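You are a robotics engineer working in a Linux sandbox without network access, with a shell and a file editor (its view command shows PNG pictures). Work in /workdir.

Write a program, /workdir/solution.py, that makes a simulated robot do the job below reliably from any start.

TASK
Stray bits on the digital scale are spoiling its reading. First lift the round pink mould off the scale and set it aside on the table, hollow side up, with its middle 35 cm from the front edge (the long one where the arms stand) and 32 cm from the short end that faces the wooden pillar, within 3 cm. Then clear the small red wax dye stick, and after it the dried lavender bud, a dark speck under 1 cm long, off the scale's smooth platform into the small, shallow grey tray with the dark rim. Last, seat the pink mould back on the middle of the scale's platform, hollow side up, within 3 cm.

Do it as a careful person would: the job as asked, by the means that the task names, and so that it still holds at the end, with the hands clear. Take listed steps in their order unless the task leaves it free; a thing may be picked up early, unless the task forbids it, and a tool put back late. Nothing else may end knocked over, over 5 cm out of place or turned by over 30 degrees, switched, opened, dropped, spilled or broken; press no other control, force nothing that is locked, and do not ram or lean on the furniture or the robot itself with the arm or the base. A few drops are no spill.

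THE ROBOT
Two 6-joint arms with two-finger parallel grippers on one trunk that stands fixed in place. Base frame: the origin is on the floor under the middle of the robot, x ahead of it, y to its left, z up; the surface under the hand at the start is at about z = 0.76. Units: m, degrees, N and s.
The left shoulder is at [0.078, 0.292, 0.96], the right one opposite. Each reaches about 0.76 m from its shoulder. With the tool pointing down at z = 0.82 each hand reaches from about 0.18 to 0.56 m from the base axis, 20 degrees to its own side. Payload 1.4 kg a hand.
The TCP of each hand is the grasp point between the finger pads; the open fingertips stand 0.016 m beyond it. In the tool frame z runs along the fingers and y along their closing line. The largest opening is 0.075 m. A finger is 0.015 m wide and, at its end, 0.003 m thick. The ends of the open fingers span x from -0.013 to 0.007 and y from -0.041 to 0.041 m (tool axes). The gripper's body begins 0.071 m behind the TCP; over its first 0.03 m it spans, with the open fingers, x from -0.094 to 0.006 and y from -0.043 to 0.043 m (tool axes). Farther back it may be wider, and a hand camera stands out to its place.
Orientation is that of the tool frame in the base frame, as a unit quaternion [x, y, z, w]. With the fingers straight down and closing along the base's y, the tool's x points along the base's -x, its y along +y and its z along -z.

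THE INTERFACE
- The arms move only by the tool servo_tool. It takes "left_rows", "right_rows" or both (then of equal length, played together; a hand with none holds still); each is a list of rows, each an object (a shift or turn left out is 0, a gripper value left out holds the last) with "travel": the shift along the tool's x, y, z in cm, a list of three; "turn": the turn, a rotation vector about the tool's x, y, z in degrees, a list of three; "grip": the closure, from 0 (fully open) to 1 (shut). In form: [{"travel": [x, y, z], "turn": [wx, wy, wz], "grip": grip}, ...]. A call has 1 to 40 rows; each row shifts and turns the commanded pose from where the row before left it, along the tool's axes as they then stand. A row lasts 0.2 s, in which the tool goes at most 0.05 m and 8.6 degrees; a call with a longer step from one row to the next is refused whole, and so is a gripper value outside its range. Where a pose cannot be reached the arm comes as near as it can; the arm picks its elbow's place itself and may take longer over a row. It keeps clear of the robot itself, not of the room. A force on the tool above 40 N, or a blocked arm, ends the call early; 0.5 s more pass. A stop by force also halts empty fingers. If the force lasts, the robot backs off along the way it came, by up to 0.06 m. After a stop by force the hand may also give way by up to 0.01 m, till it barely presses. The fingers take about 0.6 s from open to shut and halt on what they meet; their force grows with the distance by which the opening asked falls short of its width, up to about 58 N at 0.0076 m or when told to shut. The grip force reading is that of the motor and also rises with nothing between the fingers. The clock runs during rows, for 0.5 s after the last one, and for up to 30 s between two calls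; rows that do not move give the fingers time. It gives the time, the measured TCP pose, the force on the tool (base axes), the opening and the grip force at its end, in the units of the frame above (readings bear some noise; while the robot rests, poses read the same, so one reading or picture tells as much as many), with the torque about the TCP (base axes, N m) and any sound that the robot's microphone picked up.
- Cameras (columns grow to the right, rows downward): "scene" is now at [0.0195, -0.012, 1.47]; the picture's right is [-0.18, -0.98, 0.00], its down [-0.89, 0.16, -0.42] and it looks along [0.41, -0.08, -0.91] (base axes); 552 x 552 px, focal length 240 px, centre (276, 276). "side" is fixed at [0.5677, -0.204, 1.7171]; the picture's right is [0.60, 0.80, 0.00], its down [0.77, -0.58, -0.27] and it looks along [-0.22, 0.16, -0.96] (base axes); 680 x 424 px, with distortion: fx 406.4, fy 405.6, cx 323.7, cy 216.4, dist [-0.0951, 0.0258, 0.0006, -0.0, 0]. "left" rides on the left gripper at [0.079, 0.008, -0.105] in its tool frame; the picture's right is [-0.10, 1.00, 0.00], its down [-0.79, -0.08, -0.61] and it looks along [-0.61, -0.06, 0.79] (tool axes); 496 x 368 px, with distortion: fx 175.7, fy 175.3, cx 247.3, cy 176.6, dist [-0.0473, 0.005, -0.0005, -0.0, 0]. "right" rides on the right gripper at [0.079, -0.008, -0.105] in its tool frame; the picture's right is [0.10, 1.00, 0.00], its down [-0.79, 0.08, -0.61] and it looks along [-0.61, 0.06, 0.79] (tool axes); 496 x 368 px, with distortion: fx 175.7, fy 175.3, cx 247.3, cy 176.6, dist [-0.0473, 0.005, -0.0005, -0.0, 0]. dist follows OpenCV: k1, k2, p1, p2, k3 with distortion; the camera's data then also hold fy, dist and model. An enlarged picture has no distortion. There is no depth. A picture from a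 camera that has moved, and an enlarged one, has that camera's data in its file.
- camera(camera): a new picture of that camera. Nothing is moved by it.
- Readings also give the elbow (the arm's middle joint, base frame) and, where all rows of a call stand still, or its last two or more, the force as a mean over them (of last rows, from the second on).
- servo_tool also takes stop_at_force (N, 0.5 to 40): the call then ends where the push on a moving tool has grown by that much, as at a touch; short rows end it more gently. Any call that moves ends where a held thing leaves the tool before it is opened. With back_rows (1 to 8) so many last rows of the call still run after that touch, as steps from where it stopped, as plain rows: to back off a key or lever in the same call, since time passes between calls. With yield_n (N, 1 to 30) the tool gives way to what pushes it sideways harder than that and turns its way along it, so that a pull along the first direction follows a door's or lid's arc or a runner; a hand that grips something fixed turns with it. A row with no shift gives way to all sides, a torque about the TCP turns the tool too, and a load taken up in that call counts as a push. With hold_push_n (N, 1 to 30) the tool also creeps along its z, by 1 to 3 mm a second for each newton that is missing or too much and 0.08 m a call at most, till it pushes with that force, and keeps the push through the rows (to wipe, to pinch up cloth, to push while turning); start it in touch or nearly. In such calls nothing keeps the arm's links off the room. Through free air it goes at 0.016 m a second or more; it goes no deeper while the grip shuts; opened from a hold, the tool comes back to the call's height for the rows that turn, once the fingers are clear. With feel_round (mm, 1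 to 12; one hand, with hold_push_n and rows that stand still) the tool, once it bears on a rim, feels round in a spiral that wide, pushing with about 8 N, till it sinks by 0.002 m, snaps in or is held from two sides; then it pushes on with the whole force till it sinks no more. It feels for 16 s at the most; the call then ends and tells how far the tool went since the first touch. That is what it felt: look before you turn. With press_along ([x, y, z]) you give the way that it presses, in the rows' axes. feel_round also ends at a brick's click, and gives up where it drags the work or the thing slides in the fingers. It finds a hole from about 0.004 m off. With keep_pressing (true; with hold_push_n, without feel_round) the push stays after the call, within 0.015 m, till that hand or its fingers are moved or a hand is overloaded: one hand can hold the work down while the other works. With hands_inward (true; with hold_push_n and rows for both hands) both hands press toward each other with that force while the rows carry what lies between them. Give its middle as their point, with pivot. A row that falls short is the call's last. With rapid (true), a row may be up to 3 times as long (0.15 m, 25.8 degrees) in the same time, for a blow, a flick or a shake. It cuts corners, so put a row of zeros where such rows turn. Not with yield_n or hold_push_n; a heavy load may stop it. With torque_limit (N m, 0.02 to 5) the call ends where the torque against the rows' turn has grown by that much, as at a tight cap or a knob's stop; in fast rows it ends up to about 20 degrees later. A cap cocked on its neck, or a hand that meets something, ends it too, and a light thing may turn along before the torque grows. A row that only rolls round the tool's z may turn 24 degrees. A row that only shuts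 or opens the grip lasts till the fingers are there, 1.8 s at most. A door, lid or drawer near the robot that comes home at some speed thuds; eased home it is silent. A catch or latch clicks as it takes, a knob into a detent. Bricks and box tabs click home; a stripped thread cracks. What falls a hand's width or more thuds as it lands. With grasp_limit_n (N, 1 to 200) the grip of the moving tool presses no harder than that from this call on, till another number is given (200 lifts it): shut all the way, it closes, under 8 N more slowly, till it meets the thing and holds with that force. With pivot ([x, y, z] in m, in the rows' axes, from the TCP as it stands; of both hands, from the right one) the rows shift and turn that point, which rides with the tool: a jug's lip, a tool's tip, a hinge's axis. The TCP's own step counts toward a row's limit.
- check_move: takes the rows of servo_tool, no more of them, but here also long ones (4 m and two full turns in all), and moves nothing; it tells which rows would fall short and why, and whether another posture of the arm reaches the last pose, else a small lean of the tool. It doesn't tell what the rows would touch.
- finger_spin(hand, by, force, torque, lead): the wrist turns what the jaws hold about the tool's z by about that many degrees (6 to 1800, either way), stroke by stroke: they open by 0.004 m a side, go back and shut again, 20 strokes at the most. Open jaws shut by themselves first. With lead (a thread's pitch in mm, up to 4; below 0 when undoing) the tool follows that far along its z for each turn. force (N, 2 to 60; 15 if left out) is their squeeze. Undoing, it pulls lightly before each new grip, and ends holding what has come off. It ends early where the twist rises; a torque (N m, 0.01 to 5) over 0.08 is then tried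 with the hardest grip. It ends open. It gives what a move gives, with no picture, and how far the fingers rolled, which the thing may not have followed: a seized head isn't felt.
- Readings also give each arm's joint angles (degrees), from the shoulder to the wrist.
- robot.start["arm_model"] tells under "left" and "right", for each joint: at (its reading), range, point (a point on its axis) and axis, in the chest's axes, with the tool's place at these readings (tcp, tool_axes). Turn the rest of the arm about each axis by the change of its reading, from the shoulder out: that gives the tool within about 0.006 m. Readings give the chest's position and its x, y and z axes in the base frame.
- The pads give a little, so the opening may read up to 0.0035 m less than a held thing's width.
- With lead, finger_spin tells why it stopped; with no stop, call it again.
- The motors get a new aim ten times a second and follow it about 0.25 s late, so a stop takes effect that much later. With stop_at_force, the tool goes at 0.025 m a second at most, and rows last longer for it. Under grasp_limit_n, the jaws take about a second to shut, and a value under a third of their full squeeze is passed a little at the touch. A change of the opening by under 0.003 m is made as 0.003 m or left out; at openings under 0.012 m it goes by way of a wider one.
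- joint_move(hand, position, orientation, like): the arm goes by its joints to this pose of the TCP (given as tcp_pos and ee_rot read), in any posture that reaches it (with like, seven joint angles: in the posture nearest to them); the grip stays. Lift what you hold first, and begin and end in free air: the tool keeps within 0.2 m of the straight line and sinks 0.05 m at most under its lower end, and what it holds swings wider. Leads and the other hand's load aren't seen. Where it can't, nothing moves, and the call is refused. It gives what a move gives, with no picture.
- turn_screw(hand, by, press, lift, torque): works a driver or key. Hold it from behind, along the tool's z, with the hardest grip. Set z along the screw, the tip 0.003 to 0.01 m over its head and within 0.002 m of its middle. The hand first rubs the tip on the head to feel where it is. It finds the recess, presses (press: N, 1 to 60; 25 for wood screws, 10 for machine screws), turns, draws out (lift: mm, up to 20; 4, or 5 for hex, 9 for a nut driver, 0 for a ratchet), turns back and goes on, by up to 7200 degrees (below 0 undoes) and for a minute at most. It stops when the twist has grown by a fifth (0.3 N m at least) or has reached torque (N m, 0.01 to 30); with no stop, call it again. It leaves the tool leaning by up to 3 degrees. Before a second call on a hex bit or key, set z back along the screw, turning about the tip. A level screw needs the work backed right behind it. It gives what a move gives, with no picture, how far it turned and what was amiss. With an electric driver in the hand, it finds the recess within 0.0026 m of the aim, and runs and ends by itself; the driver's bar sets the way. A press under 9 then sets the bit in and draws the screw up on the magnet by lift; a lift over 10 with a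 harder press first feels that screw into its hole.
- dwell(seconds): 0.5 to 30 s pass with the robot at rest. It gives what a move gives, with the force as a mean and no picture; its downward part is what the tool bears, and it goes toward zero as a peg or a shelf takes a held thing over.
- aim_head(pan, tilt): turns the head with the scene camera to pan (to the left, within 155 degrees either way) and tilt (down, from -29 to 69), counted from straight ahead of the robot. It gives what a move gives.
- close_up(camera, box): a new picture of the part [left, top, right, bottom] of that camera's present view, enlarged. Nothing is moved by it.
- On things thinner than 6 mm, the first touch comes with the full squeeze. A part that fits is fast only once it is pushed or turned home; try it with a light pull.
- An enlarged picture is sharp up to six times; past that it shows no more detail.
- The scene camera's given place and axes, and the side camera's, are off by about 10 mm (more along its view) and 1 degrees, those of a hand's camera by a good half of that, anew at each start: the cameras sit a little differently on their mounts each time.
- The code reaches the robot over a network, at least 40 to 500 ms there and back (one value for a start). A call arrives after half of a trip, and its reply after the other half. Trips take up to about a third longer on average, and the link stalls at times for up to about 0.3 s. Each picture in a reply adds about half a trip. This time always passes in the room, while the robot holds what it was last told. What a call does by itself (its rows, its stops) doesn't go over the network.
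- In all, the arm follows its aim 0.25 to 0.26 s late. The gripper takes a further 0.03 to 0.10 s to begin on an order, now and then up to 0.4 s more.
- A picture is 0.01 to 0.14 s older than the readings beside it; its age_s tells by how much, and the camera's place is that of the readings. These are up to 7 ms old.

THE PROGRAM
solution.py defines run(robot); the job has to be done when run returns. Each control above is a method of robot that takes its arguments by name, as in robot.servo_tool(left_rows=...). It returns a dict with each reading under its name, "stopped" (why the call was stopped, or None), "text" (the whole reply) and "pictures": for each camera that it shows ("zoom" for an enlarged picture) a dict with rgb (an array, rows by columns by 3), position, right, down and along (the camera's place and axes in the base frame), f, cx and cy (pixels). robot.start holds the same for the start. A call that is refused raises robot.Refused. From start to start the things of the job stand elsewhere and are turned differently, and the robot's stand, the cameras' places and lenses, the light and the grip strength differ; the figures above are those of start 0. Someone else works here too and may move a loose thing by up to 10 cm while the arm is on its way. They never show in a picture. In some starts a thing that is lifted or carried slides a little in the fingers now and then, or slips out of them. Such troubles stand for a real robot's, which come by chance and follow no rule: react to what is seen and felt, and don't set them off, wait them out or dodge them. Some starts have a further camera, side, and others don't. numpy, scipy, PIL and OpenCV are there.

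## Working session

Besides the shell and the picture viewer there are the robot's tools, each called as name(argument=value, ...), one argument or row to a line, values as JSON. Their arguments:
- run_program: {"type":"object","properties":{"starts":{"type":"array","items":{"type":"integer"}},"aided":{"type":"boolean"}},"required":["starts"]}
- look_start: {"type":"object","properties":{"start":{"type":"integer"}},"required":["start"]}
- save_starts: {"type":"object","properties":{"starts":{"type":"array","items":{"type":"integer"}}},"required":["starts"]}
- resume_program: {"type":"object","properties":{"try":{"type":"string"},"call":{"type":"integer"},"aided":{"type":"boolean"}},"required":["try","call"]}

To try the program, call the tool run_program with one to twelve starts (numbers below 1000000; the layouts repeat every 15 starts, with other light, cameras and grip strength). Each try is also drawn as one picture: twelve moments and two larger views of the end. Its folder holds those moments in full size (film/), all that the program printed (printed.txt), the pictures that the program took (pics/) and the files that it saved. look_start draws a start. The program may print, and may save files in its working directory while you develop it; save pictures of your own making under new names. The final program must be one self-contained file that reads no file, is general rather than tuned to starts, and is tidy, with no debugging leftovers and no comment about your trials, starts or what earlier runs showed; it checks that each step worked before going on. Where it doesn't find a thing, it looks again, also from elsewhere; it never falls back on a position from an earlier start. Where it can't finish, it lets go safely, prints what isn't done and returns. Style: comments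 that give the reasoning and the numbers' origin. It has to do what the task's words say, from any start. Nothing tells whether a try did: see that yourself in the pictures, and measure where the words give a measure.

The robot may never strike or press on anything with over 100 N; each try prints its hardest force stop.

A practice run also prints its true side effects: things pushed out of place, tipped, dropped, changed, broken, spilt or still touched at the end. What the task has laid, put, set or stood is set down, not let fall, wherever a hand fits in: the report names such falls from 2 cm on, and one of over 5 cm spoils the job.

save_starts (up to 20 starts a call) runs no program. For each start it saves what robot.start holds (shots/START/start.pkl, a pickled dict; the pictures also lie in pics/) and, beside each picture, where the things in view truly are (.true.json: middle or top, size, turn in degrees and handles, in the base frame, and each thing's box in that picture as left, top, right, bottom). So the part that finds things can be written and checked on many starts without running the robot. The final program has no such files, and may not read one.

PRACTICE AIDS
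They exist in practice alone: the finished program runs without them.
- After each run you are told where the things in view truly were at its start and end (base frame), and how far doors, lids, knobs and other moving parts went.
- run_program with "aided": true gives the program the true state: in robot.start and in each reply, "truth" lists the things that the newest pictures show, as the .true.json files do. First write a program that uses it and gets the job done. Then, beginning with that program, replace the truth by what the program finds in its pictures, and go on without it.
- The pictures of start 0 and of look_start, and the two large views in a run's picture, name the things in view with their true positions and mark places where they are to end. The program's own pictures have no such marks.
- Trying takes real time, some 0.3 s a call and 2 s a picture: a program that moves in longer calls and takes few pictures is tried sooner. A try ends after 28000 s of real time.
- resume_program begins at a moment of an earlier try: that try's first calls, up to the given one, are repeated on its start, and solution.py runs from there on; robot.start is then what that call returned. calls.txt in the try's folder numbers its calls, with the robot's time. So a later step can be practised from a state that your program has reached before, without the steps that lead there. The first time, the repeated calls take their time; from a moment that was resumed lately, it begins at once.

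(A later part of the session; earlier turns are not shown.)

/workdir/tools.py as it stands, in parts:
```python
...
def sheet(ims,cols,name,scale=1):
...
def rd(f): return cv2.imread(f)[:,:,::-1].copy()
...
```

run_program(
  starts=[66,67,68,69,70,71,72,73,74,75,76,77],
  aided=false,
)

```text
start 66: the program ran to its end; ended at 282 s after 179 calls; force stops 0; side effects: scale was pushed out of place; picture: runs/038_start66/film.png
truly, at the start (base frame, m): seven-petal silicone mould middle [0.35, 0.158, 0.812], turned -90.0 degrees; white desk top top [0.34, -0.2, 0.76], turned -90.0 degrees; wax dye stick middle [0.375, 0.063, 0.807], turned -90.0 degrees; small weighing tray top [0.381, -0.177, 0.763], turned -140.0 degrees; scale platform top [0.35, 0.118, 0.801], turned -90.0 degrees; digital scale middle [0.35, 0.102, 0.78], turned 0.0 degrees; small weighing tray middle [0.381, -0.177, 0.766], turned -140.0 degrees; scale power button middle [0.406, 0.005, 0.784], slid to -0.0 (shut 0.0, open 0.002); tare button middle [0.3, 0.004, 0.783], slid to -0.0 (shut 0.0, open 0.002); steel tray middle [0.575, 0.235, 0.769], turned -90.0 degrees; blue hand fan rotor middle [0.609, -0.165, 0.803], turned to 0.0 degrees (shut 0.0, open 360.0); large fresh five-petal wax flower middle [0.6, 0.285, 0.778], turned -90.0 degrees; blue hand fan middle [0.611, -0.204, 0.792], turned -87.0 degrees; five-petal silicone mould middle [0.6, 0.285, 0.777], turned -90.0 degrees; small five-petal silicone mould middle [0.609, -0.308, 0.798], turned -90.0 degrees; wax rose middle [0.5, 0.415, 0.775], turned -90.0 degrees
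truly, at the end (base frame, m): seven-petal silicone mould middle [0.456, 0.086, 0.812], turned -113.0 degrees; white desk top top [0.34, -0.2, 0.76], turned -90.0 degrees; wax dye stick middle [0.39, -0.181, 0.77], turned -140.0 degrees; small weighing tray top [0.381, -0.177, 0.763], turned -138.0 degrees; dried lavender bud middle [0.345, -0.162, 0.765], turned -47.0 degrees; scale platform top [0.455, 0.082, 0.801], turned -32.0 degrees; wax rose middle [0.5, 0.415, 0.775], turned -90.0 degrees; wax blossom middle [0.435, 0.661, 0.767], turned -95.0 degrees; wax pumpkin middle [0.432, 0.699, 0.771], turned -102.0 degrees; wax star middle [0.486, 0.656, 0.765], turned -93.0 degrees; small weighing tray middle [0.381, -0.177, 0.766], turned -138.0 degrees; drawer key middle [0.622, 0.465, 0.762], turned -70.0 degrees; wax bear middle [0.538, 0.662, 0.77], turned -79.0 degrees; wax medallion middle [0.487, 0.71, 0.766], turned -99.0 degrees; wax peony middle [0.536, 0.703, 0.77], turned -110.0 degrees; large fresh five-petal wax flower middle [0.625, 0.312, 0.778], turned -87.0 degrees
truly, parts that move: scale power button slides from 0 (shut) to 2 (open) mm: -0 at the start, -0 to -0 on the way, -0 at the end; tare button slides from 0 (shut) to 2 (open) mm: -0 at the start, -0 to -0 on the way, -0 at the end; blue hand fan rotor turns from 0 (shut) to 360 (open) degrees: 0 at the start, 0 to 0 on the way, 0 at the end; black hand fan rotor turns from 0 (shut) to 360 (open) degrees: 0 at the start, 0 to 0 on the way, 0 at the end
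All is done.

start 67: the program ran to its end; ended at 263 s after 175 calls; force stops 0; side effects: none; picture: runs/038_start67/film.png
truly, at the start (base frame, m): seven-petal silicone mould middle [0.4, 0.108, 0.812], turned -90.0 degrees; white desk top top [0.39, -0.25, 0.76], turned -90.0 degrees; wax dye stick middle [0.425, 0.013, 0.807], turned -90.0 degrees; small weighing tray top [0.453, -0.275, 0.763], turned 77.0 degrees; scale platform top [0.4, 0.068, 0.801], turned -90.0 degrees; small weighing tray middle [0.453, -0.275, 0.766], turned 77.0 degrees; tare button middle [0.35, -0.046, 0.783], slid to -0.0 (shut 0.0, open 0.002); scale power button middle [0.456, -0.045, 0.784], slid to -0.0 (shut 0.0, open 0.002); digital scale middle [0.4, 0.052, 0.78], turned 0.0 degrees; wax rose middle [0.55, 0.365, 0.775], turned -90.0 degrees; wax blossom middle [0.485, 0.611, 0.767], turned -95.0 degrees; blue hand fan rotor middle [0.659, -0.215, 0.803], turned to 0.0 degrees (shut 0.0, open 360.0); wax pumpkin middle [0.482, 0.649, 0.771], turned -102.0 degrees; lockable drawer middle [0.344, -0.067, 0.64], slid to 0.0 (shut 0.0, open 0.33); blue hand fan button middle [0.661, -0.263, 0.808], slid to -0.0 (shut 0.0, open 0.002); blue hand fan middle [0.661, -0.254, 0.792], turned -87.0 degrees
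truly, at the end (base frame, m): seven-petal silicone mould middle [0.403, 0.073, 0.812], turned -91.0 degrees; white desk top top [0.39, -0.25, 0.76], turned -90.0 degrees; wax dye stick middle [0.458, -0.274, 0.77], turned -102.0 degrees; small weighing tray top [0.451, -0.276, 0.763], turned 79.0 degrees; dried lavender bud middle [0.413, -0.257, 0.765], turned 169.0 degrees; scale platform top [0.399, 0.068, 0.801], turned -90.0 degrees; wax blossom middle [0.485, 0.611, 0.767], turned -95.0 degrees; wax rose middle [0.55, 0.365, 0.775], turned -90.0 degrees; wax pumpkin middle [0.482, 0.649, 0.771], turned -102.0 degrees; small weighing tray middle [0.451, -0.276, 0.766], turned 79.0 degrees; wax star middle [0.536, 0.606, 0.765], turned -93.0 degrees; wax daisy middle [0.486, 0.691, 0.765], turned -84.0 degrees; wax medallion middle [0.537, 0.66, 0.766], turned -99.0 degrees; small wax daisy middle [0.529, 0.699, 0.765], turned -96.0 degrees; wax leaf middle [0.486, 0.738, 0.765], turned -103.0 degrees; wax peony middle [0.586, 0.653, 0.77], turned -110.0 degrees
truly, parts that move: tare button slides from 0 (shut) to 2 (open) mm: -0 at the start, -0 to -0 on the way, -0 at the end; scale power button slides from 0 (shut) to 2 (open) mm: -0 at the start, -0 to -0 on the way, -0 at the end; blue hand fan rotor turns from 0 (shut) to 360 (open) degrees: 0 at the start, 0 to 0 on the way, 0 at the end; lockable drawer slides from 0 (shut) to 330 (open) mm: 0 at the start, 0 to 0 on the way, 0 at the end; blue hand fan button slides from 0 (shut) to 2 (open) mm: -0 at the start, -0 to -0 on the way, -0 at the end; black hand fan rotor turns from 0 (shut) to 360 (open) degrees: 0 at the start, 0 to 0 on the way, 0 at the end; black hand fan button slides from 0 (shut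) to 2 (open) mm: -0 at the start, -0 to -0 on the way, -0 at the end
All is done.

start 68: the program ran to its end; ended at 291 s after 206 calls; force stops 0; side effects: none; picture: runs/038_start68/film.png
truly, at the start (base frame, m): seven-petal silicone mould middle [0.45, 0.058, 0.812], turned -90.0 degrees; white desk top top [0.44, -0.3, 0.76], turned -90.0 degrees; wax dye stick middle [0.475, -0.037, 0.807], turned -90.0 degrees; small weighing tray top [0.475, -0.217, 0.763], turned 143.0 degrees; scale platform top [0.45, 0.018, 0.801], turned -90.0 degrees; tare button middle [0.4, -0.096, 0.783], slid to -0.0 (shut 0.0, open 0.002); small weighing tray middle [0.475, -0.217, 0.766], turned 143.0 degrees; scale power button middle [0.506, -0.095, 0.784], slid to -0.0 (shut 0.0, open 0.002); wax blossom middle [0.535, 0.561, 0.767], turned -95.0 degrees; wax pumpkin middle [0.532, 0.599, 0.771], turned -102.0 degrees; digital scale middle [0.45, 0.002, 0.78], turned 0.0 degrees; wax star middle [0.586, 0.556, 0.765], turned -93.0 degrees; wax daisy middle [0.536, 0.641, 0.765], turned -84.0 degrees; wax medallion middle [0.587, 0.61, 0.766], turned -99.0 degrees; lockable drawer middle [0.394, -0.117, 0.64], slid to 0.0 (shut 0.0, open 0.33); wax rose middle [0.6, 0.315, 0.775], turned -90.0 degrees
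truly, at the end (base frame, m): seven-petal silicone mould middle [0.453, 0.018, 0.812], turned -96.0 degrees; white desk top top [0.44, -0.3, 0.76], turned -90.0 degrees; wax dye stick middle [0.481, -0.221, 0.77], turned -36.0 degrees; small weighing tray top [0.477, -0.219, 0.763], turned 144.0 degrees; dried lavender bud middle [0.477, -0.192, 0.765], turned -125.0 degrees; scale platform top [0.45, 0.018, 0.801], turned -90.0 degrees; wax blossom middle [0.535, 0.561, 0.767], turned -95.0 degrees; wax pumpkin middle [0.532, 0.599, 0.771], turned -102.0 degrees; wax star middle [0.586, 0.556, 0.765], turned -93.0 degrees; wax daisy middle [0.536, 0.641, 0.765], turned -84.0 degrees; wax rose middle [0.6, 0.315, 0.775], turned -90.0 degrees; small weighing tray middle [0.477, -0.219, 0.766], turned 144.0 degrees; wax leaf middle [0.536, 0.688, 0.765], turned -103.0 degrees; drawer lock middle [0.246, -0.12, 0.712], turned to -0.0 degrees (shut 0.0, open 90.0); small wax daisy middle [0.579, 0.649, 0.765], turned -96.0 degrees; wax bear middle [0.638, 0.562, 0.77], turned -79.0 degrees
truly, parts that move: tare button slides from 0 (shut) to 2 (open) mm: -0 at the start, -0 to -0 on the way, -0 at the end; scale power button slides from 0 (shut) to 2 (open) mm: -0 at the start, -0 to -0 on the way, -0 at the end; lockable drawer slides from 0 (shut) to 330 (open) mm: 0 at the start, 0 to 0 on the way, 0 at the end; blue hand fan rotor turns from 0 (shut) to 360 (open) degrees: 0 at the start, 0 to 0 on the way, 0 at the end; black hand fan rotor turns from 0 (shut) to 360 (open) degrees: 0 at the start, 0 to 0 on the way, 0 at the end; drawer lock turns from 0 (shut) to 90 (open) degrees: -0 at the start, -0 to -0 on the way, -0 at the end; black hand fan button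 slides from 0 (shut) to 2 (open) mm: -0 at the start, -0 to -0 on the way, -0 at the end
Looking again, as a move ended early: stopped in row 15 (right hand): the held thing left the tool; the commanded pose is now the measured one.
All is done.

start 69: the program ran to its end; ended at 269 s after 179 calls; force stops 0; side effects: none; picture: runs/038_start69/film.png
truly, at the start (base frame, m): seven-petal silicone mould middle [0.45, 0.108, 0.812], turned -90.0 degrees; white desk top top [0.44, -0.25, 0.76], turned -90.0 degrees; wax dye stick middle [0.475, 0.013, 0.807], turned -90.0 degrees; small weighing tray top [0.459, -0.277, 0.763], turned -100.0 degrees; scale platform top [0.45, 0.068, 0.801], turned -90.0 degrees; tare button middle [0.4, -0.046, 0.783], slid to -0.0 (shut 0.0, open 0.002); small weighing tray middle [0.459, -0.277, 0.766], turned -100.0 degrees; digital scale middle [0.45, 0.052, 0.78], turned 0.0 degrees; lockable drawer middle [0.394, -0.067, 0.64], slid to 0.0 (shut 0.0, open 0.33); wax blossom middle [0.535, 0.611, 0.767], turned -95.0 degrees; wax rose middle [0.6, 0.365, 0.775], turned -90.0 degrees; wax pumpkin middle [0.532, 0.649, 0.771], turned -102.0 degrees; wax star middle [0.586, 0.606, 0.765], turned -93.0 degrees; blue hand fan middle [0.711, -0.254, 0.792], turned -87.0 degrees; wax daisy middle [0.536, 0.691, 0.765], turned -84.0 degrees; wax medallion middle [0.587, 0.66, 0.766], turned -99.0 degrees
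truly, at the end (base frame, m): seven-petal silicone mould middle [0.453, 0.068, 0.812], turned -91.0 degrees; white desk top top [0.44, -0.25, 0.76], turned -90.0 degrees; wax dye stick middle [0.456, -0.277, 0.77], turned -98.0 degrees; small weighing tray top [0.456, -0.281, 0.763], turned -100.0 degrees; dried lavender bud middle [0.485, -0.301, 0.765], turned 79.0 degrees; scale platform top [0.45, 0.068, 0.801], turned -90.0 degrees; wax blossom middle [0.535, 0.611, 0.767], turned -95.0 degrees; small weighing tray middle [0.456, -0.281, 0.766], turned -100.0 degrees; wax rose middle [0.6, 0.365, 0.775], turned -90.0 degrees; wax pumpkin middle [0.532, 0.649, 0.771], turned -102.0 degrees; wax star middle [0.586, 0.606, 0.765], turned -93.0 degrees; wax daisy middle [0.536, 0.691, 0.765], turned -84.0 degrees; wax medallion middle [0.587, 0.66, 0.766], turned -99.0 degrees; wax bear middle [0.638, 0.612, 0.77], turned -79.0 degrees; wax leaf middle [0.536, 0.738, 0.765], turned -103.0 degrees; small wax daisy middle [0.579, 0.699, 0.765], turned -96.0 degrees
truly, parts that move: tare button slides from 0 (shut) to 2 (open) mm: -0 at the start, -0 to -0 on the way, -0 at the end; lockable drawer slides from 0 (shut) to 330 (open) mm: 0 at the start, 0 to 0 on the way, 0 at the end; scale power button slides from 0 (shut) to 2 (open) mm: -0 at the start, -0 to -0 on the way, -0 at the end; black hand fan rotor turns from 0 (shut) to 360 (open) degrees: 0 at the start, 0 to 0 on the way, 0 at the end
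All is done.

start 70: the program ran to its end; ended at 246 s after 183 calls; force stops 0; side effects: none; picture: runs/038_start70/film.png
truly, at the start (base frame, m): seven-petal silicone mould middle [0.4, 0.108, 0.812], turned -90.0 degrees; white desk top top [0.39, -0.25, 0.76], turned -90.0 degrees; wax dye stick middle [0.425, 0.013, 0.807], turned -90.0 degrees; small weighing tray top [0.442, -0.253, 0.763], turned -63.0 degrees; scale platform top [0.4, 0.068, 0.801], turned -90.0 degrees; small weighing tray middle [0.442, -0.253, 0.766], turned -63.0 degrees; tare button middle [0.35, -0.046, 0.783], slid to -0.0 (shut 0.0, open 0.002); scale power button middle [0.456, -0.045, 0.784], slid to -0.0 (shut 0.0, open 0.002); digital scale middle [0.4, 0.052, 0.78], turned 0.0 degrees; blue hand fan rotor middle [0.659, -0.215, 0.803], turned to 0.0 degrees (shut 0.0, open 360.0); lockable drawer middle [0.344, -0.067, 0.64], slid to 0.0 (shut 0.0, open 0.33); blue hand fan middle [0.661, -0.254, 0.792], turned -87.0 degrees; blue hand fan button middle [0.661, -0.263, 0.808], slid to -0.0 (shut 0.0, open 0.002); black hand fan rotor middle [0.712, -0.209, 0.844], turned to 0.0 degrees (shut 0.0, open 360.0); black hand fan middle [0.701, -0.258, 0.831], turned -103.0 degrees; wax blossom middle [0.485, 0.611, 0.767], turned -95.0 degrees
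truly, at the end (base frame, m): seven-petal silicone mould middle [0.409, 0.073, 0.812], turned -90.0 degrees; white desk top top [0.39, -0.25, 0.76], turned -90.0 degrees; wax dye stick middle [0.442, -0.258, 0.77], turned -63.0 degrees; small weighing tray top [0.437, -0.256, 0.763], turned -63.0 degrees; dried lavender bud middle [0.401, -0.259, 0.765], turned -65.0 degrees; scale platform top [0.4, 0.068, 0.801], turned -90.0 degrees; wax blossom middle [0.485, 0.611, 0.767], turned -95.0 degrees; wax rose middle [0.55, 0.365, 0.775], turned -90.0 degrees; wax pumpkin middle [0.482, 0.649, 0.771], turned -102.0 degrees; small weighing tray middle [0.437, -0.256, 0.766], turned -63.0 degrees; wax daisy middle [0.486, 0.691, 0.765], turned -84.0 degrees; wax medallion middle [0.537, 0.66, 0.766], turned -99.0 degrees; small wax daisy middle [0.529, 0.699, 0.765], turned -96.0 degrees; wax leaf middle [0.486, 0.738, 0.765], turned -103.0 degrees; drawer key middle [0.671, 0.415, 0.762], turned -70.0 degrees; wax bear middle [0.538, 0.741, 0.772], turned -79.0 degrees
truly, parts that move: tare button slides from 0 (shut) to 2 (open) mm: -0 at the start, -0 to -0 on the way, -0 at the end; scale power button slides from 0 (shut) to 2 (open) mm: -0 at the start, -0 to -0 on the way, -0 at the end; blue hand fan rotor turns from 0 (shut) to 360 (open) degrees: 0 at the start, 0 to 0 on the way, 0 at the end; lockable drawer slides from 0 (shut) to 330 (open) mm: 0 at the start, 0 to 0 on the way, 0 at the end; blue hand fan button slides from 0 (shut) to 2 (open) mm: -0 at the start, -0 to -0 on the way, -0 at the end; black hand fan rotor turns from 0 (shut) to 360 (open) degrees: 0 at the start, 0 to 0 on the way, 0 at the end; black hand fan button slides from 0 (shut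) to 2 (open) mm: -0 at the start, -0 to -0 on the way, -0 at the end
All is done.

start 71: the program ran to its end; ended at 260 s after 179 calls; force stops 0; side effects: none; picture: runs/038_start71/film.png
truly, at the start (base frame, m): seven-petal silicone mould middle [0.4, 0.108, 0.812], turned -90.0 degrees; white desk top top [0.39, -0.25, 0.76], turned -90.0 degrees; wax dye stick middle [0.425, 0.013, 0.807], turned -90.0 degrees; small weighing tray top [0.26, -0.143, 0.763], turned 51.0 degrees; scale platform top [0.4, 0.068, 0.801], turned -90.0 degrees; digital scale middle [0.4, 0.052, 0.78], turned 0.0 degrees; small weighing tray middle [0.26, -0.143, 0.766], turned 51.0 degrees; tare button middle [0.35, -0.046, 0.783], slid to -0.0 (shut 0.0, open 0.002); scale power button middle [0.456, -0.045, 0.784], slid to -0.0 (shut 0.0, open 0.002); lockable drawer middle [0.344, -0.067, 0.64], slid to 0.0 (shut 0.0, open 0.33); blue hand fan rotor middle [0.659, -0.215, 0.803], turned to 0.0 degrees (shut 0.0, open 360.0); blue hand fan middle [0.661, -0.254, 0.792], turned -87.0 degrees; blue hand fan button middle [0.661, -0.263, 0.808], slid to -0.0 (shut 0.0, open 0.002); steel tray middle [0.625, 0.185, 0.769], turned -90.0 degrees; modelling tool middle [0.669, -0.079, 0.77], turned -84.0 degrees; black hand fan middle [0.701, -0.258, 0.831], turned -103.0 degrees
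truly, at the end (base frame, m): seven-petal silicone mould middle [0.403, 0.07, 0.812], turned -92.0 degrees; white desk top top [0.39, -0.25, 0.76], turned -90.0 degrees; wax dye stick middle [0.269, -0.144, 0.77], turned 53.0 degrees; small weighing tray top [0.259, -0.145, 0.763], turned 51.0 degrees; dried lavender bud middle [0.264, -0.175, 0.765], turned -129.0 degrees; scale platform top [0.4, 0.068, 0.801], turned -90.0 degrees; wax blossom middle [0.485, 0.611, 0.767], turned -95.0 degrees; wax rose middle [0.55, 0.365, 0.775], turned -90.0 degrees; wax pumpkin middle [0.482, 0.649, 0.771], turned -102.0 degrees; wax star middle [0.536, 0.606, 0.765], turned -93.0 degrees; small weighing tray middle [0.259, -0.145, 0.766], turned 51.0 degrees; wax medallion middle [0.537, 0.66, 0.766], turned -99.0 degrees; wax bear middle [0.588, 0.612, 0.77], turned -79.0 degrees; small wax daisy middle [0.529, 0.699, 0.765], turned -96.0 degrees; wax peony middle [0.586, 0.653, 0.77], turned -110.0 degrees; drawer key middle [0.671, 0.415, 0.762], turned -70.0 degrees
truly, parts that move: tare button slides from 0 (shut) to 2 (open) mm: -0 at the start, -0 to -0 on the way, -0 at the end; scale power button slides from 0 (shut) to 2 (open) mm: -0 at the start, -0 to -0 on the way, -0 at the end; lockable drawer slides from 0 (shut) to 330 (open) mm: 0 at the start, 0 to 0 on the way, 0 at the end; blue hand fan rotor turns from 0 (shut) to 360 (open) degrees: 0 at the start, 0 to 0 on the way, 0 at the end; blue hand fan button slides from 0 (shut) to 2 (open) mm: -0 at the start, -0 to -0 on the way, -0 at the end
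All is done.

start 72: the program ran to its end; ended at 298 s after 183 calls; force stops 0; side effects: none; picture: runs/038_start72/film.png
truly, at the start (base frame, m): seven-petal silicone mould middle [0.4, 0.058, 0.812], turned -90.0 degrees; white desk top top [0.39, -0.3, 0.76], turned -90.0 degrees; wax dye stick middle [0.425, -0.037, 0.807], turned -90.0 degrees; small weighing tray top [0.379, -0.19, 0.763], turned -20.0 degrees; scale platform top [0.4, 0.018, 0.801], turned -90.0 degrees; digital scale middle [0.4, 0.002, 0.78], turned 0.0 degrees; small weighing tray middle [0.379, -0.19, 0.766], turned -20.0 degrees; tare button middle [0.35, -0.096, 0.783], slid to -0.0 (shut 0.0, open 0.002); scale power button middle [0.456, -0.095, 0.784], slid to -0.0 (shut 0.0, open 0.002); lockable drawer middle [0.344, -0.117, 0.64], slid to 0.0 (shut 0.0, open 0.33); steel tray middle [0.625, 0.135, 0.769], turned -90.0 degrees; wax rose middle [0.55, 0.315, 0.775], turned -90.0 degrees; large fresh five-petal wax flower middle [0.65, 0.185, 0.778], turned -90.0 degrees; five-petal silicone mould middle [0.65, 0.185, 0.777], turned -90.0 degrees; blue hand fan rotor middle [0.659, -0.265, 0.803], turned to 0.0 degrees (shut 0.0, open 360.0); blue hand fan middle [0.661, -0.304, 0.792], turned -87.0 degrees
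truly, at the end (base frame, m): seven-petal silicone mould middle [0.403, 0.019, 0.812], turned -92.0 degrees; white desk top top [0.39, -0.3, 0.76], turned -90.0 degrees; wax dye stick middle [0.384, -0.192, 0.77], turned -21.0 degrees; small weighing tray top [0.38, -0.191, 0.763], turned -21.0 degrees; dried lavender bud middle [0.351, -0.22, 0.765], turned -112.0 degrees; scale platform top [0.4, 0.018, 0.801], turned -90.0 degrees; wax blossom middle [0.485, 0.561, 0.767], turned -95.0 degrees; wax pumpkin middle [0.482, 0.599, 0.771], turned -102.0 degrees; wax star middle [0.536, 0.556, 0.765], turned -93.0 degrees; wax daisy middle [0.486, 0.641, 0.765], turned -84.0 degrees; wax rose middle [0.55, 0.315, 0.775], turned -90.0 degrees; wax medallion middle [0.537, 0.61, 0.766], turned -99.0 degrees; small weighing tray middle [0.38, -0.191, 0.766], turned -21.0 degrees; small wax daisy middle [0.529, 0.649, 0.765], turned -96.0 degrees; wax bear middle [0.588, 0.562, 0.77], turned -79.0 degrees; wax peony middle [0.586, 0.603, 0.77], turned -110.0 degrees
truly, parts that move: tare button slides from 0 (shut) to 2 (open) mm: -0 at the start, -0 to -0 on the way, -0 at the end; scale power button slides from 0 (shut) to 2 (open) mm: -0 at the start, -0 to -0 on the way, -0 at the end; lockable drawer slides from 0 (shut) to 330 (open) mm: 0 at the start, 0 to 0 on the way, 0 at the end; blue hand fan rotor turns from 0 (shut) to 360 (open) degrees: 0 at the start, 0 to 0 on the way, 0 at the end; black hand fan rotor turns from 0 (shut) to 360 (open) degrees: 0 at the start, 0 to 0 on the way, 0 at the end; blue hand fan button slides from 0 (shut) to 2 (open) mm: -0 at the start, -0 to -0 on the way, -0 at the end
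All is done.

start 73: the program ran to its end; ended at 407 s after 228 calls; force stops 0; side effects: none; picture: runs/038_start73/film.png
truly, at the start (base frame, m): seven-petal silicone mould middle [0.4, 0.108, 0.812], turned -90.0 degrees; white desk top top [0.39, -0.25, 0.76], turned -90.0 degrees; wax dye stick middle [0.425, 0.013, 0.807], turned -90.0 degrees; small weighing tray top [0.43, -0.27, 0.763], turned -118.0 degrees; scale platform top [0.4, 0.068, 0.801], turned -90.0 degrees; small weighing tray middle [0.43, -0.27, 0.766], turned -118.0 degrees; tare button middle [0.35, -0.046, 0.783], slid to -0.0 (shut 0.0, open 0.002); scale power button middle [0.456, -0.045, 0.784], slid to -0.0 (shut 0.0, open 0.002); blue hand fan rotor middle [0.659, -0.215, 0.803], turned to 0.0 degrees (shut 0.0, open 360.0); digital scale middle [0.4, 0.052, 0.78], turned 0.0 degrees; blue hand fan middle [0.661, -0.254, 0.792], turned -87.0 degrees; lockable drawer middle [0.344, -0.067, 0.64], slid to 0.0 (shut 0.0, open 0.33); black hand fan button middle [0.702, -0.253, 0.829], slid to -0.0 (shut 0.0, open 0.002); black hand fan rotor middle [0.712, -0.209, 0.844], turned to 0.0 degrees (shut 0.0, open 360.0); stick box middle [0.659, -0.327, 0.775], turned -90.0 degrees; black hand fan middle [0.701, -0.258, 0.831], turned -103.0 degrees
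truly, at the end (base frame, m): seven-petal silicone mould middle [0.404, 0.07, 0.812], turned -89.0 degrees; white desk top top [0.39, -0.25, 0.76], turned -90.0 degrees; wax dye stick middle [0.436, -0.272, 0.77], turned -114.0 degrees; small weighing tray top [0.429, -0.273, 0.763], turned -118.0 degrees; dried lavender bud middle [0.402, -0.262, 0.765], turned 153.0 degrees; scale platform top [0.4, 0.068, 0.801], turned -90.0 degrees; wax blossom middle [0.485, 0.611, 0.767], turned -95.0 degrees; wax rose middle [0.55, 0.365, 0.775], turned -90.0 degrees; wax pumpkin middle [0.482, 0.649, 0.771], turned -102.0 degrees; small weighing tray middle [0.429, -0.273, 0.766], turned -118.0 degrees; wax star middle [0.536, 0.606, 0.765], turned -93.0 degrees; wax daisy middle [0.486, 0.691, 0.765], turned -84.0 degrees; wax medallion middle [0.537, 0.66, 0.766], turned -99.0 degrees; wax bear middle [0.588, 0.612, 0.77], turned -79.0 degrees; small wax daisy middle [0.529, 0.699, 0.765], turned -96.0 degrees; wax leaf middle [0.486, 0.738, 0.765], turned -103.0 degrees
truly, parts that move: tare button slides from 0 (shut) to 2 (open) mm: -0 at the start, -0 to -0 on the way, -0 at the end; scale power button slides from 0 (shut) to 2 (open) mm: -0 at the start, -0 to -0 on the way, -0 at the end; blue hand fan rotor turns from 0 (shut) to 360 (open) degrees: 0 at the start, 0 to 0 on the way, 0 at the end; lockable drawer slides from 0 (shut) to 330 (open) mm: 0 at the start, 0 to 0 on the way, 0 at the end; black hand fan button slides from 0 (shut) to 2 (open) mm: -0 at the start, -0 to -0 on the way, -0 at the end; black hand fan rotor turns from 0 (shut) to 360 (open) degrees: 0 at the start, 0 to 0 on the way, 0 at the end
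Looking again, as a move ended early: stopped in row 23 (right hand): the held thing left the tool; the commanded pose is now the measured one.
Looking again, as a move ended early: stopped in row 3 (right hand): the held thing left the tool; the commanded pose is now the measured one.
All is done.

start 74: the program ran to its end; ended at 312 s after 211 calls; force stops 0; side effects: none; picture: runs/038_start74/film.png
truly, at the start (base frame, m): seven-petal silicone mould middle [0.4, 0.108, 0.812], turned -90.0 degrees; white desk top top [0.39, -0.25, 0.76], turned -90.0 degrees; wax dye stick middle [0.425, 0.013, 0.807], turned -90.0 degrees; small weighing tray top [0.38, -0.216, 0.763], turned -122.0 degrees; scale platform top [0.4, 0.068, 0.801], turned -90.0 degrees; small weighing tray middle [0.38, -0.216, 0.766], turned -122.0 degrees; tare button middle [0.35, -0.046, 0.783], slid to -0.0 (shut 0.0, open 0.002); scale power button middle [0.456, -0.045, 0.784], slid to -0.0 (shut 0.0, open 0.002); wax rose middle [0.55, 0.365, 0.775], turned -90.0 degrees; wax pumpkin middle [0.482, 0.649, 0.771], turned -102.0 degrees; wax star middle [0.536, 0.606, 0.765], turned -93.0 degrees; wax daisy middle [0.486, 0.691, 0.765], turned -84.0 degrees; digital scale middle [0.4, 0.052, 0.78], turned 0.0 degrees; wax medallion middle [0.537, 0.66, 0.766], turned -99.0 degrees; blue hand fan rotor middle [0.659, -0.215, 0.803], turned to 0.0 degrees (shut 0.0, open 360.0); wax bear middle [0.588, 0.612, 0.77], turned -79.0 degrees
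truly, at the end (base frame, m): seven-petal silicone mould middle [0.404, 0.07, 0.812], turned -91.0 degrees; white desk top top [0.39, -0.25, 0.76], turned -90.0 degrees; wax dye stick middle [0.389, -0.213, 0.77], turned -122.0 degrees; small weighing tray top [0.383, -0.211, 0.763], turned -122.0 degrees; dried lavender bud middle [0.344, -0.212, 0.765], turned -121.0 degrees; scale platform top [0.4, 0.068, 0.801], turned -90.0 degrees; wax rose middle [0.55, 0.365, 0.775], turned -90.0 degrees; wax pumpkin middle [0.482, 0.649, 0.771], turned -102.0 degrees; small weighing tray middle [0.383, -0.211, 0.766], turned -122.0 degrees; wax star middle [0.536, 0.606, 0.765], turned -93.0 degrees; wax daisy middle [0.486, 0.691, 0.765], turned -84.0 degrees; wax bear middle [0.588, 0.612, 0.77], turned -79.0 degrees; small wax daisy middle [0.529, 0.699, 0.765], turned -96.0 degrees; wax leaf middle [0.486, 0.738, 0.765], turned -103.0 degrees; wax peony middle [0.586, 0.653, 0.77], turned -110.0 degrees; drawer key middle [0.671, 0.415, 0.762], turned -70.0 degrees
truly, parts that move: tare button slides from 0 (shut) to 2 (open) mm: -0 at the start, -0 to -0 on the way, -0 at the end; scale power button slides from 0 (shut) to 2 (open) mm: -0 at the start, -0 to -0 on the way, -0 at the end; blue hand fan rotor turns from 0 (shut) to 360 (open) degrees: 0 at the start, 0 to 0 on the way, 0 at the end; lockable drawer slides from 0 (shut) to 330 (open) mm: 0 at the start, 0 to 0 on the way, 0 at the end; black hand fan rotor turns from 0 (shut) to 360 (open) degrees: 0 at the start, 0 to 0 on the way, 0 at the end
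All is done.

start 75: the program ran to its end; ended at 269 s after 179 calls; force stops 0; side effects: none; picture: runs/038_start75/film.png
truly, at the start (base frame, m): seven-petal silicone mould middle [0.4, 0.158, 0.812], turned -90.0 degrees; white desk top top [0.39, -0.2, 0.76], turned -90.0 degrees; wax dye stick middle [0.425, 0.063, 0.807], turned -90.0 degrees; small weighing tray top [0.415, -0.13, 0.763], turned -131.0 degrees; scale platform top [0.4, 0.118, 0.801], turned -90.0 degrees; digital scale middle [0.4, 0.102, 0.78], turned 0.0 degrees; small weighing tray middle [0.415, -0.13, 0.766], turned -131.0 degrees; tare button middle [0.35, 0.004, 0.783], slid to -0.0 (shut 0.0, open 0.002); scale power button middle [0.456, 0.005, 0.784], slid to -0.0 (shut 0.0, open 0.002); steel tray middle [0.625, 0.235, 0.769], turned -90.0 degrees; lockable drawer middle [0.344, -0.017, 0.64], slid to 0.0 (shut 0.0, open 0.33); blue hand fan rotor middle [0.659, -0.165, 0.803], turned to 0.0 degrees (shut 0.0, open 360.0); blue hand fan middle [0.661, -0.204, 0.792], turned -87.0 degrees; wax rose middle [0.55, 0.415, 0.775], turned -90.0 degrees; large fresh five-petal wax flower middle [0.65, 0.285, 0.778], turned -90.0 degrees; five-petal silicone mould middle [0.65, 0.285, 0.777], turned -90.0 degrees
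truly, at the end (base frame, m): seven-petal silicone mould middle [0.403, 0.12, 0.812], turned -92.0 degrees; white desk top top [0.39, -0.2, 0.76], turned -90.0 degrees; wax dye stick middle [0.423, -0.141, 0.77], turned -125.0 degrees; small weighing tray top [0.411, -0.135, 0.763], turned -129.0 degrees; dried lavender bud middle [0.374, -0.129, 0.765], turned -129.0 degrees; scale platform top [0.4, 0.118, 0.801], turned -90.0 degrees; wax rose middle [0.55, 0.415, 0.775], turned -90.0 degrees; wax blossom middle [0.485, 0.661, 0.767], turned -95.0 degrees; wax star middle [0.536, 0.656, 0.765], turned -93.0 degrees; digital scale middle [0.4, 0.102, 0.78], turned 0.0 degrees; wax medallion middle [0.537, 0.71, 0.766], turned -99.0 degrees; wax bear middle [0.588, 0.662, 0.77], turned -79.0 degrees; drawer key middle [0.672, 0.465, 0.762], turned -70.0 degrees; small weighing tray middle [0.411, -0.135, 0.766], turned -129.0 degrees; large fresh five-petal wax flower middle [0.65, 0.285, 0.778], turned -90.0 degrees; five-petal silicone mould middle [0.65, 0.285, 0.777], turned -90.0 degrees
truly, parts that move: tare button slides from 0 (shut) to 2 (open) mm: -0 at the start, -0 to -0 on the way, -0 at the end; scale power button slides from 0 (shut) to 2 (open) mm: -0 at the start, -0 to -0 on the way, -0 at the end; lockable drawer slides from 0 (shut) to 330 (open) mm: 0 at the start, 0 to 0 on the way, 0 at the end; blue hand fan rotor turns from 0 (shut) to 360 (open) degrees: 0 at the start, 0 to 0 on the way, 0 at the end; black hand fan rotor turns from 0 (shut) to 360 (open) degrees: 0 at the start, 0 to 0 on the way, 0 at the end
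All is done.

start 76: the program ran to its end; ended at 262 s after 181 calls; force stops 0; side effects: none; picture: runs/038_start76/film.png
truly, at the start (base frame, m): seven-petal silicone mould middle [0.35, 0.108, 0.812], turned -90.0 degrees; white desk top top [0.34, -0.25, 0.76], turned -90.0 degrees; wax dye stick middle [0.375, 0.013, 0.807], turned -90.0 degrees; small weighing tray top [0.258, -0.11, 0.763], turned -86.0 degrees; scale platform top [0.35, 0.068, 0.801], turned -90.0 degrees; digital scale middle [0.35, 0.052, 0.78], turned 0.0 degrees; tare button middle [0.3, -0.046, 0.783], slid to -0.0 (shut 0.0, open 0.002); small weighing tray middle [0.258, -0.11, 0.766], turned -86.0 degrees; steel tray middle [0.575, 0.185, 0.769], turned -90.0 degrees; large fresh five-petal wax flower middle [0.6, 0.235, 0.778], turned -90.0 degrees; five-petal silicone mould middle [0.6, 0.235, 0.777], turned -90.0 degrees; wax rose middle [0.5, 0.365, 0.775], turned -90.0 degrees; blue hand fan rotor middle [0.609, -0.215, 0.803], turned to 0.0 degrees (shut 0.0, open 360.0); blue hand fan middle [0.611, -0.254, 0.792], turned -87.0 degrees; modelling tool middle [0.619, -0.079, 0.77], turned -84.0 degrees; black hand fan rotor middle [0.662, -0.209, 0.844], turned to 0.0 degrees (shut 0.0, open 360.0)
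truly, at the end (base frame, m): seven-petal silicone mould middle [0.355, 0.067, 0.812], turned -139.0 degrees; white desk top top [0.34, -0.25, 0.76], turned -90.0 degrees; wax dye stick middle [0.262, -0.099, 0.77], turned -87.0 degrees; small weighing tray top [0.261, -0.105, 0.763], turned -86.0 degrees; dried lavender bud middle [0.256, -0.126, 0.765], turned -86.0 degrees; scale platform top [0.35, 0.068, 0.801], turned -90.0 degrees; wax rose middle [0.5, 0.365, 0.775], turned -90.0 degrees; wax blossom middle [0.435, 0.611, 0.767], turned -95.0 degrees; wax pumpkin middle [0.432, 0.649, 0.771], turned -102.0 degrees; wax star middle [0.486, 0.606, 0.765], turned -93.0 degrees; wax daisy middle [0.436, 0.691, 0.765], turned -84.0 degrees; wax medallion middle [0.487, 0.66, 0.766], turned -99.0 degrees; wax bear middle [0.538, 0.612, 0.77], turned -79.0 degrees; wax peony middle [0.536, 0.653, 0.77], turned -110.0 degrees; drawer key middle [0.621, 0.415, 0.762], turned -70.0 degrees; small wax daisy middle [0.479, 0.699, 0.765], turned -96.0 degrees
truly, parts that move: tare button slides from 0 (shut) to 2 (open) mm: -0 at the start, -0 to -0 on the way, -0 at the end; blue hand fan rotor turns from 0 (shut) to 360 (open) degrees: 0 at the start, 0 to 0 on the way, 0 at the end; black hand fan rotor turns from 0 (shut) to 360 (open) degrees: 0 at the start, 0 to 0 on the way, 0 at the end; scale power button slides from 0 (shut) to 2 (open) mm: -0 at the start, -0 to -0 on the way, -0 at the end; blue hand fan button slides from 0 (shut) to 2 (open) mm: -0 at the start, -0 to -0 on the way, -0 at the end
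All is done.

start 77: the program ran to its end; ended at 282 s after 169 calls; force stops 0; side effects: none; picture: runs/038_start77/film.png
truly, at the start (base frame, m): seven-petal silicone mould middle [0.4, 0.158, 0.812], turned -90.0 degrees; white desk top top [0.39, -0.2, 0.76], turned -90.0 degrees; wax dye stick middle [0.425, 0.063, 0.807], turned -90.0 degrees; small weighing tray top [0.483, -0.177, 0.763], turned -145.0 degrees; scale platform top [0.4, 0.118, 0.801], turned -90.0 degrees; tare button middle [0.35, 0.004, 0.783], slid to -0.0 (shut 0.0, open 0.002); digital scale middle [0.4, 0.102, 0.78], turned 0.0 degrees; small weighing tray middle [0.483, -0.177, 0.766], turned -145.0 degrees; lockable drawer middle [0.344, -0.017, 0.64], slid to 0.0 (shut 0.0, open 0.33); blue hand fan rotor middle [0.659, -0.165, 0.803], turned to 0.0 degrees (shut 0.0, open 360.0); blue hand fan middle [0.661, -0.204, 0.792], turned -87.0 degrees; blue hand fan button middle [0.661, -0.213, 0.808], slid to -0.0 (shut 0.0, open 0.002); modelling tool middle [0.669, -0.029, 0.77], turned -84.0 degrees; steel tray middle [0.625, 0.235, 0.769], turned -90.0 degrees; black hand fan rotor middle [0.712, -0.159, 0.844], turned to 0.0 degrees (shut 0.0, open 360.0); black hand fan button middle [0.702, -0.203, 0.829], slid to -0.0 (shut 0.0, open 0.002)
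truly, at the end (base frame, m): seven-petal silicone mould middle [0.404, 0.12, 0.812], turned -92.0 degrees; white desk top top [0.39, -0.2, 0.76], turned -90.0 degrees; wax dye stick middle [0.483, -0.181, 0.77], turned -146.0 degrees; small weighing tray top [0.482, -0.18, 0.763], turned -148.0 degrees; dried lavender bud middle [0.483, -0.218, 0.765], turned 121.0 degrees; scale platform top [0.4, 0.118, 0.801], turned -90.0 degrees; wax rose middle [0.55, 0.415, 0.775], turned -90.0 degrees; wax blossom middle [0.485, 0.661, 0.767], turned -95.0 degrees; wax pumpkin middle [0.482, 0.699, 0.771], turned -102.0 degrees; wax star middle [0.536, 0.656, 0.765], turned -93.0 degrees; wax daisy middle [0.486, 0.741, 0.765], turned -84.0 degrees; wax medallion middle [0.537, 0.71, 0.766], turned -99.0 degrees; digital scale middle [0.4, 0.103, 0.78], turned 0.0 degrees; wax bear middle [0.588, 0.662, 0.77], turned -79.0 degrees; drawer key middle [0.672, 0.465, 0.762], turned -70.0 degrees; small weighing tray middle [0.482, -0.18, 0.766], turned -148.0 degrees
truly, parts that move: tare button slides from 0 (shut) to 2 (open) mm: -0 at the start, -0 to -0 on the way, -0 at the end; lockable drawer slides from 0 (shut) to 330 (open) mm: 0 at the start, 0 to 0 on the way, 0 at the end; blue hand fan rotor turns from 0 (shut) to 360 (open) degrees: 0 at the start, 0 to 0 on the way, 0 at the end; blue hand fan button slides from 0 (shut) to 2 (open) mm: -0 at the start, -0 to -0 on the way, -0 at the end; black hand fan rotor turns from 0 (shut) to 360 (open) degrees: 0 at the start, 0 to 0 on the way, 0 at the end; black hand fan button slides from 0 (shut) to 2 (open) mm: -0 at the start, -0 to -0 on the way, -0 at the end; scale power button slides from 0 (shut) to 2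 (open) mm: -0 at the start, -0 to -0 on the way, -0 at the end
All is done.
```

View /workdir/runs/038_start66/film.png

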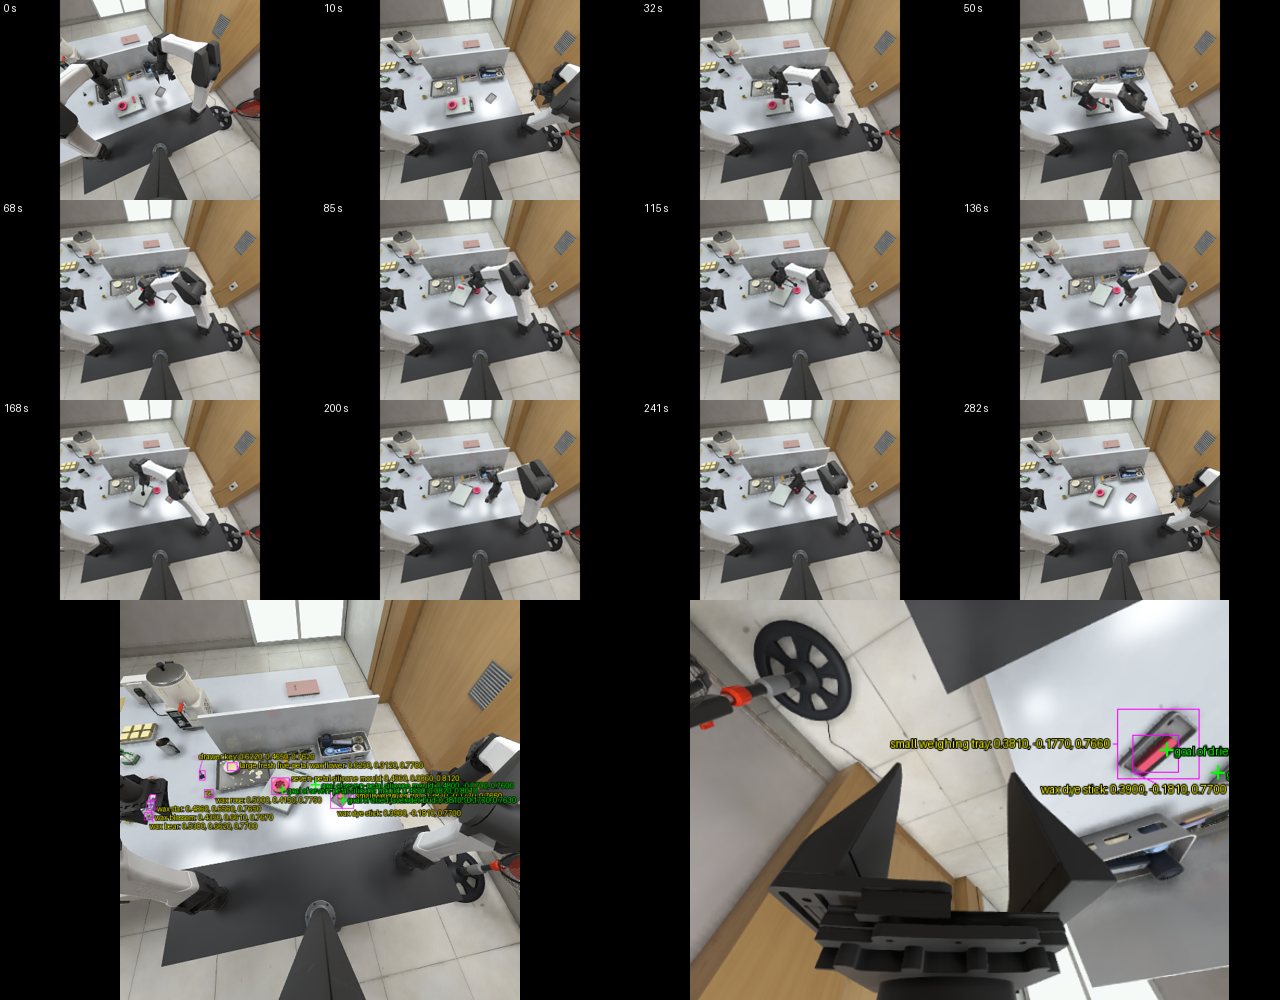

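```bash
cd /workdir && ls runs/038_start66/film; cat > zs.py <<'E'
import sys
from tools import *
run=sys.argv[1]; a,b=int(sys.argv[2]),int(sys.argv[3]); cols=int(sys.argv[4]); sc=float(sys.argv[5])
ims=[]
for f in sorted(glob.glob(f'runs/{run}/pics/*_zoom.png')):
    n=int(os.path.basename(f)[:3])
    if a<=n<=b:
        i=rd(f)
        i=cv2.resize(i,(369,369),interpolation=cv2.INTER_AREA) if i.shape[0]>400 else i[:,63:432].copy()
        cv2.putText(i,str(n),(4,26),0,0.9,(255,255,0),2); ims.append(i)
sheet(ims,cols,'v/a.png',sc)
E
python zs.py 038_start66 0 999 8 0.5
```

```text
00_0s.png
01_10s.png
02_32s.png
03_50s.png
04_68s.png
05_85s.png
06_115s.png
07_136s.png
08_168s.png
09_200s.png
10_241s.png
11_282s.png
```

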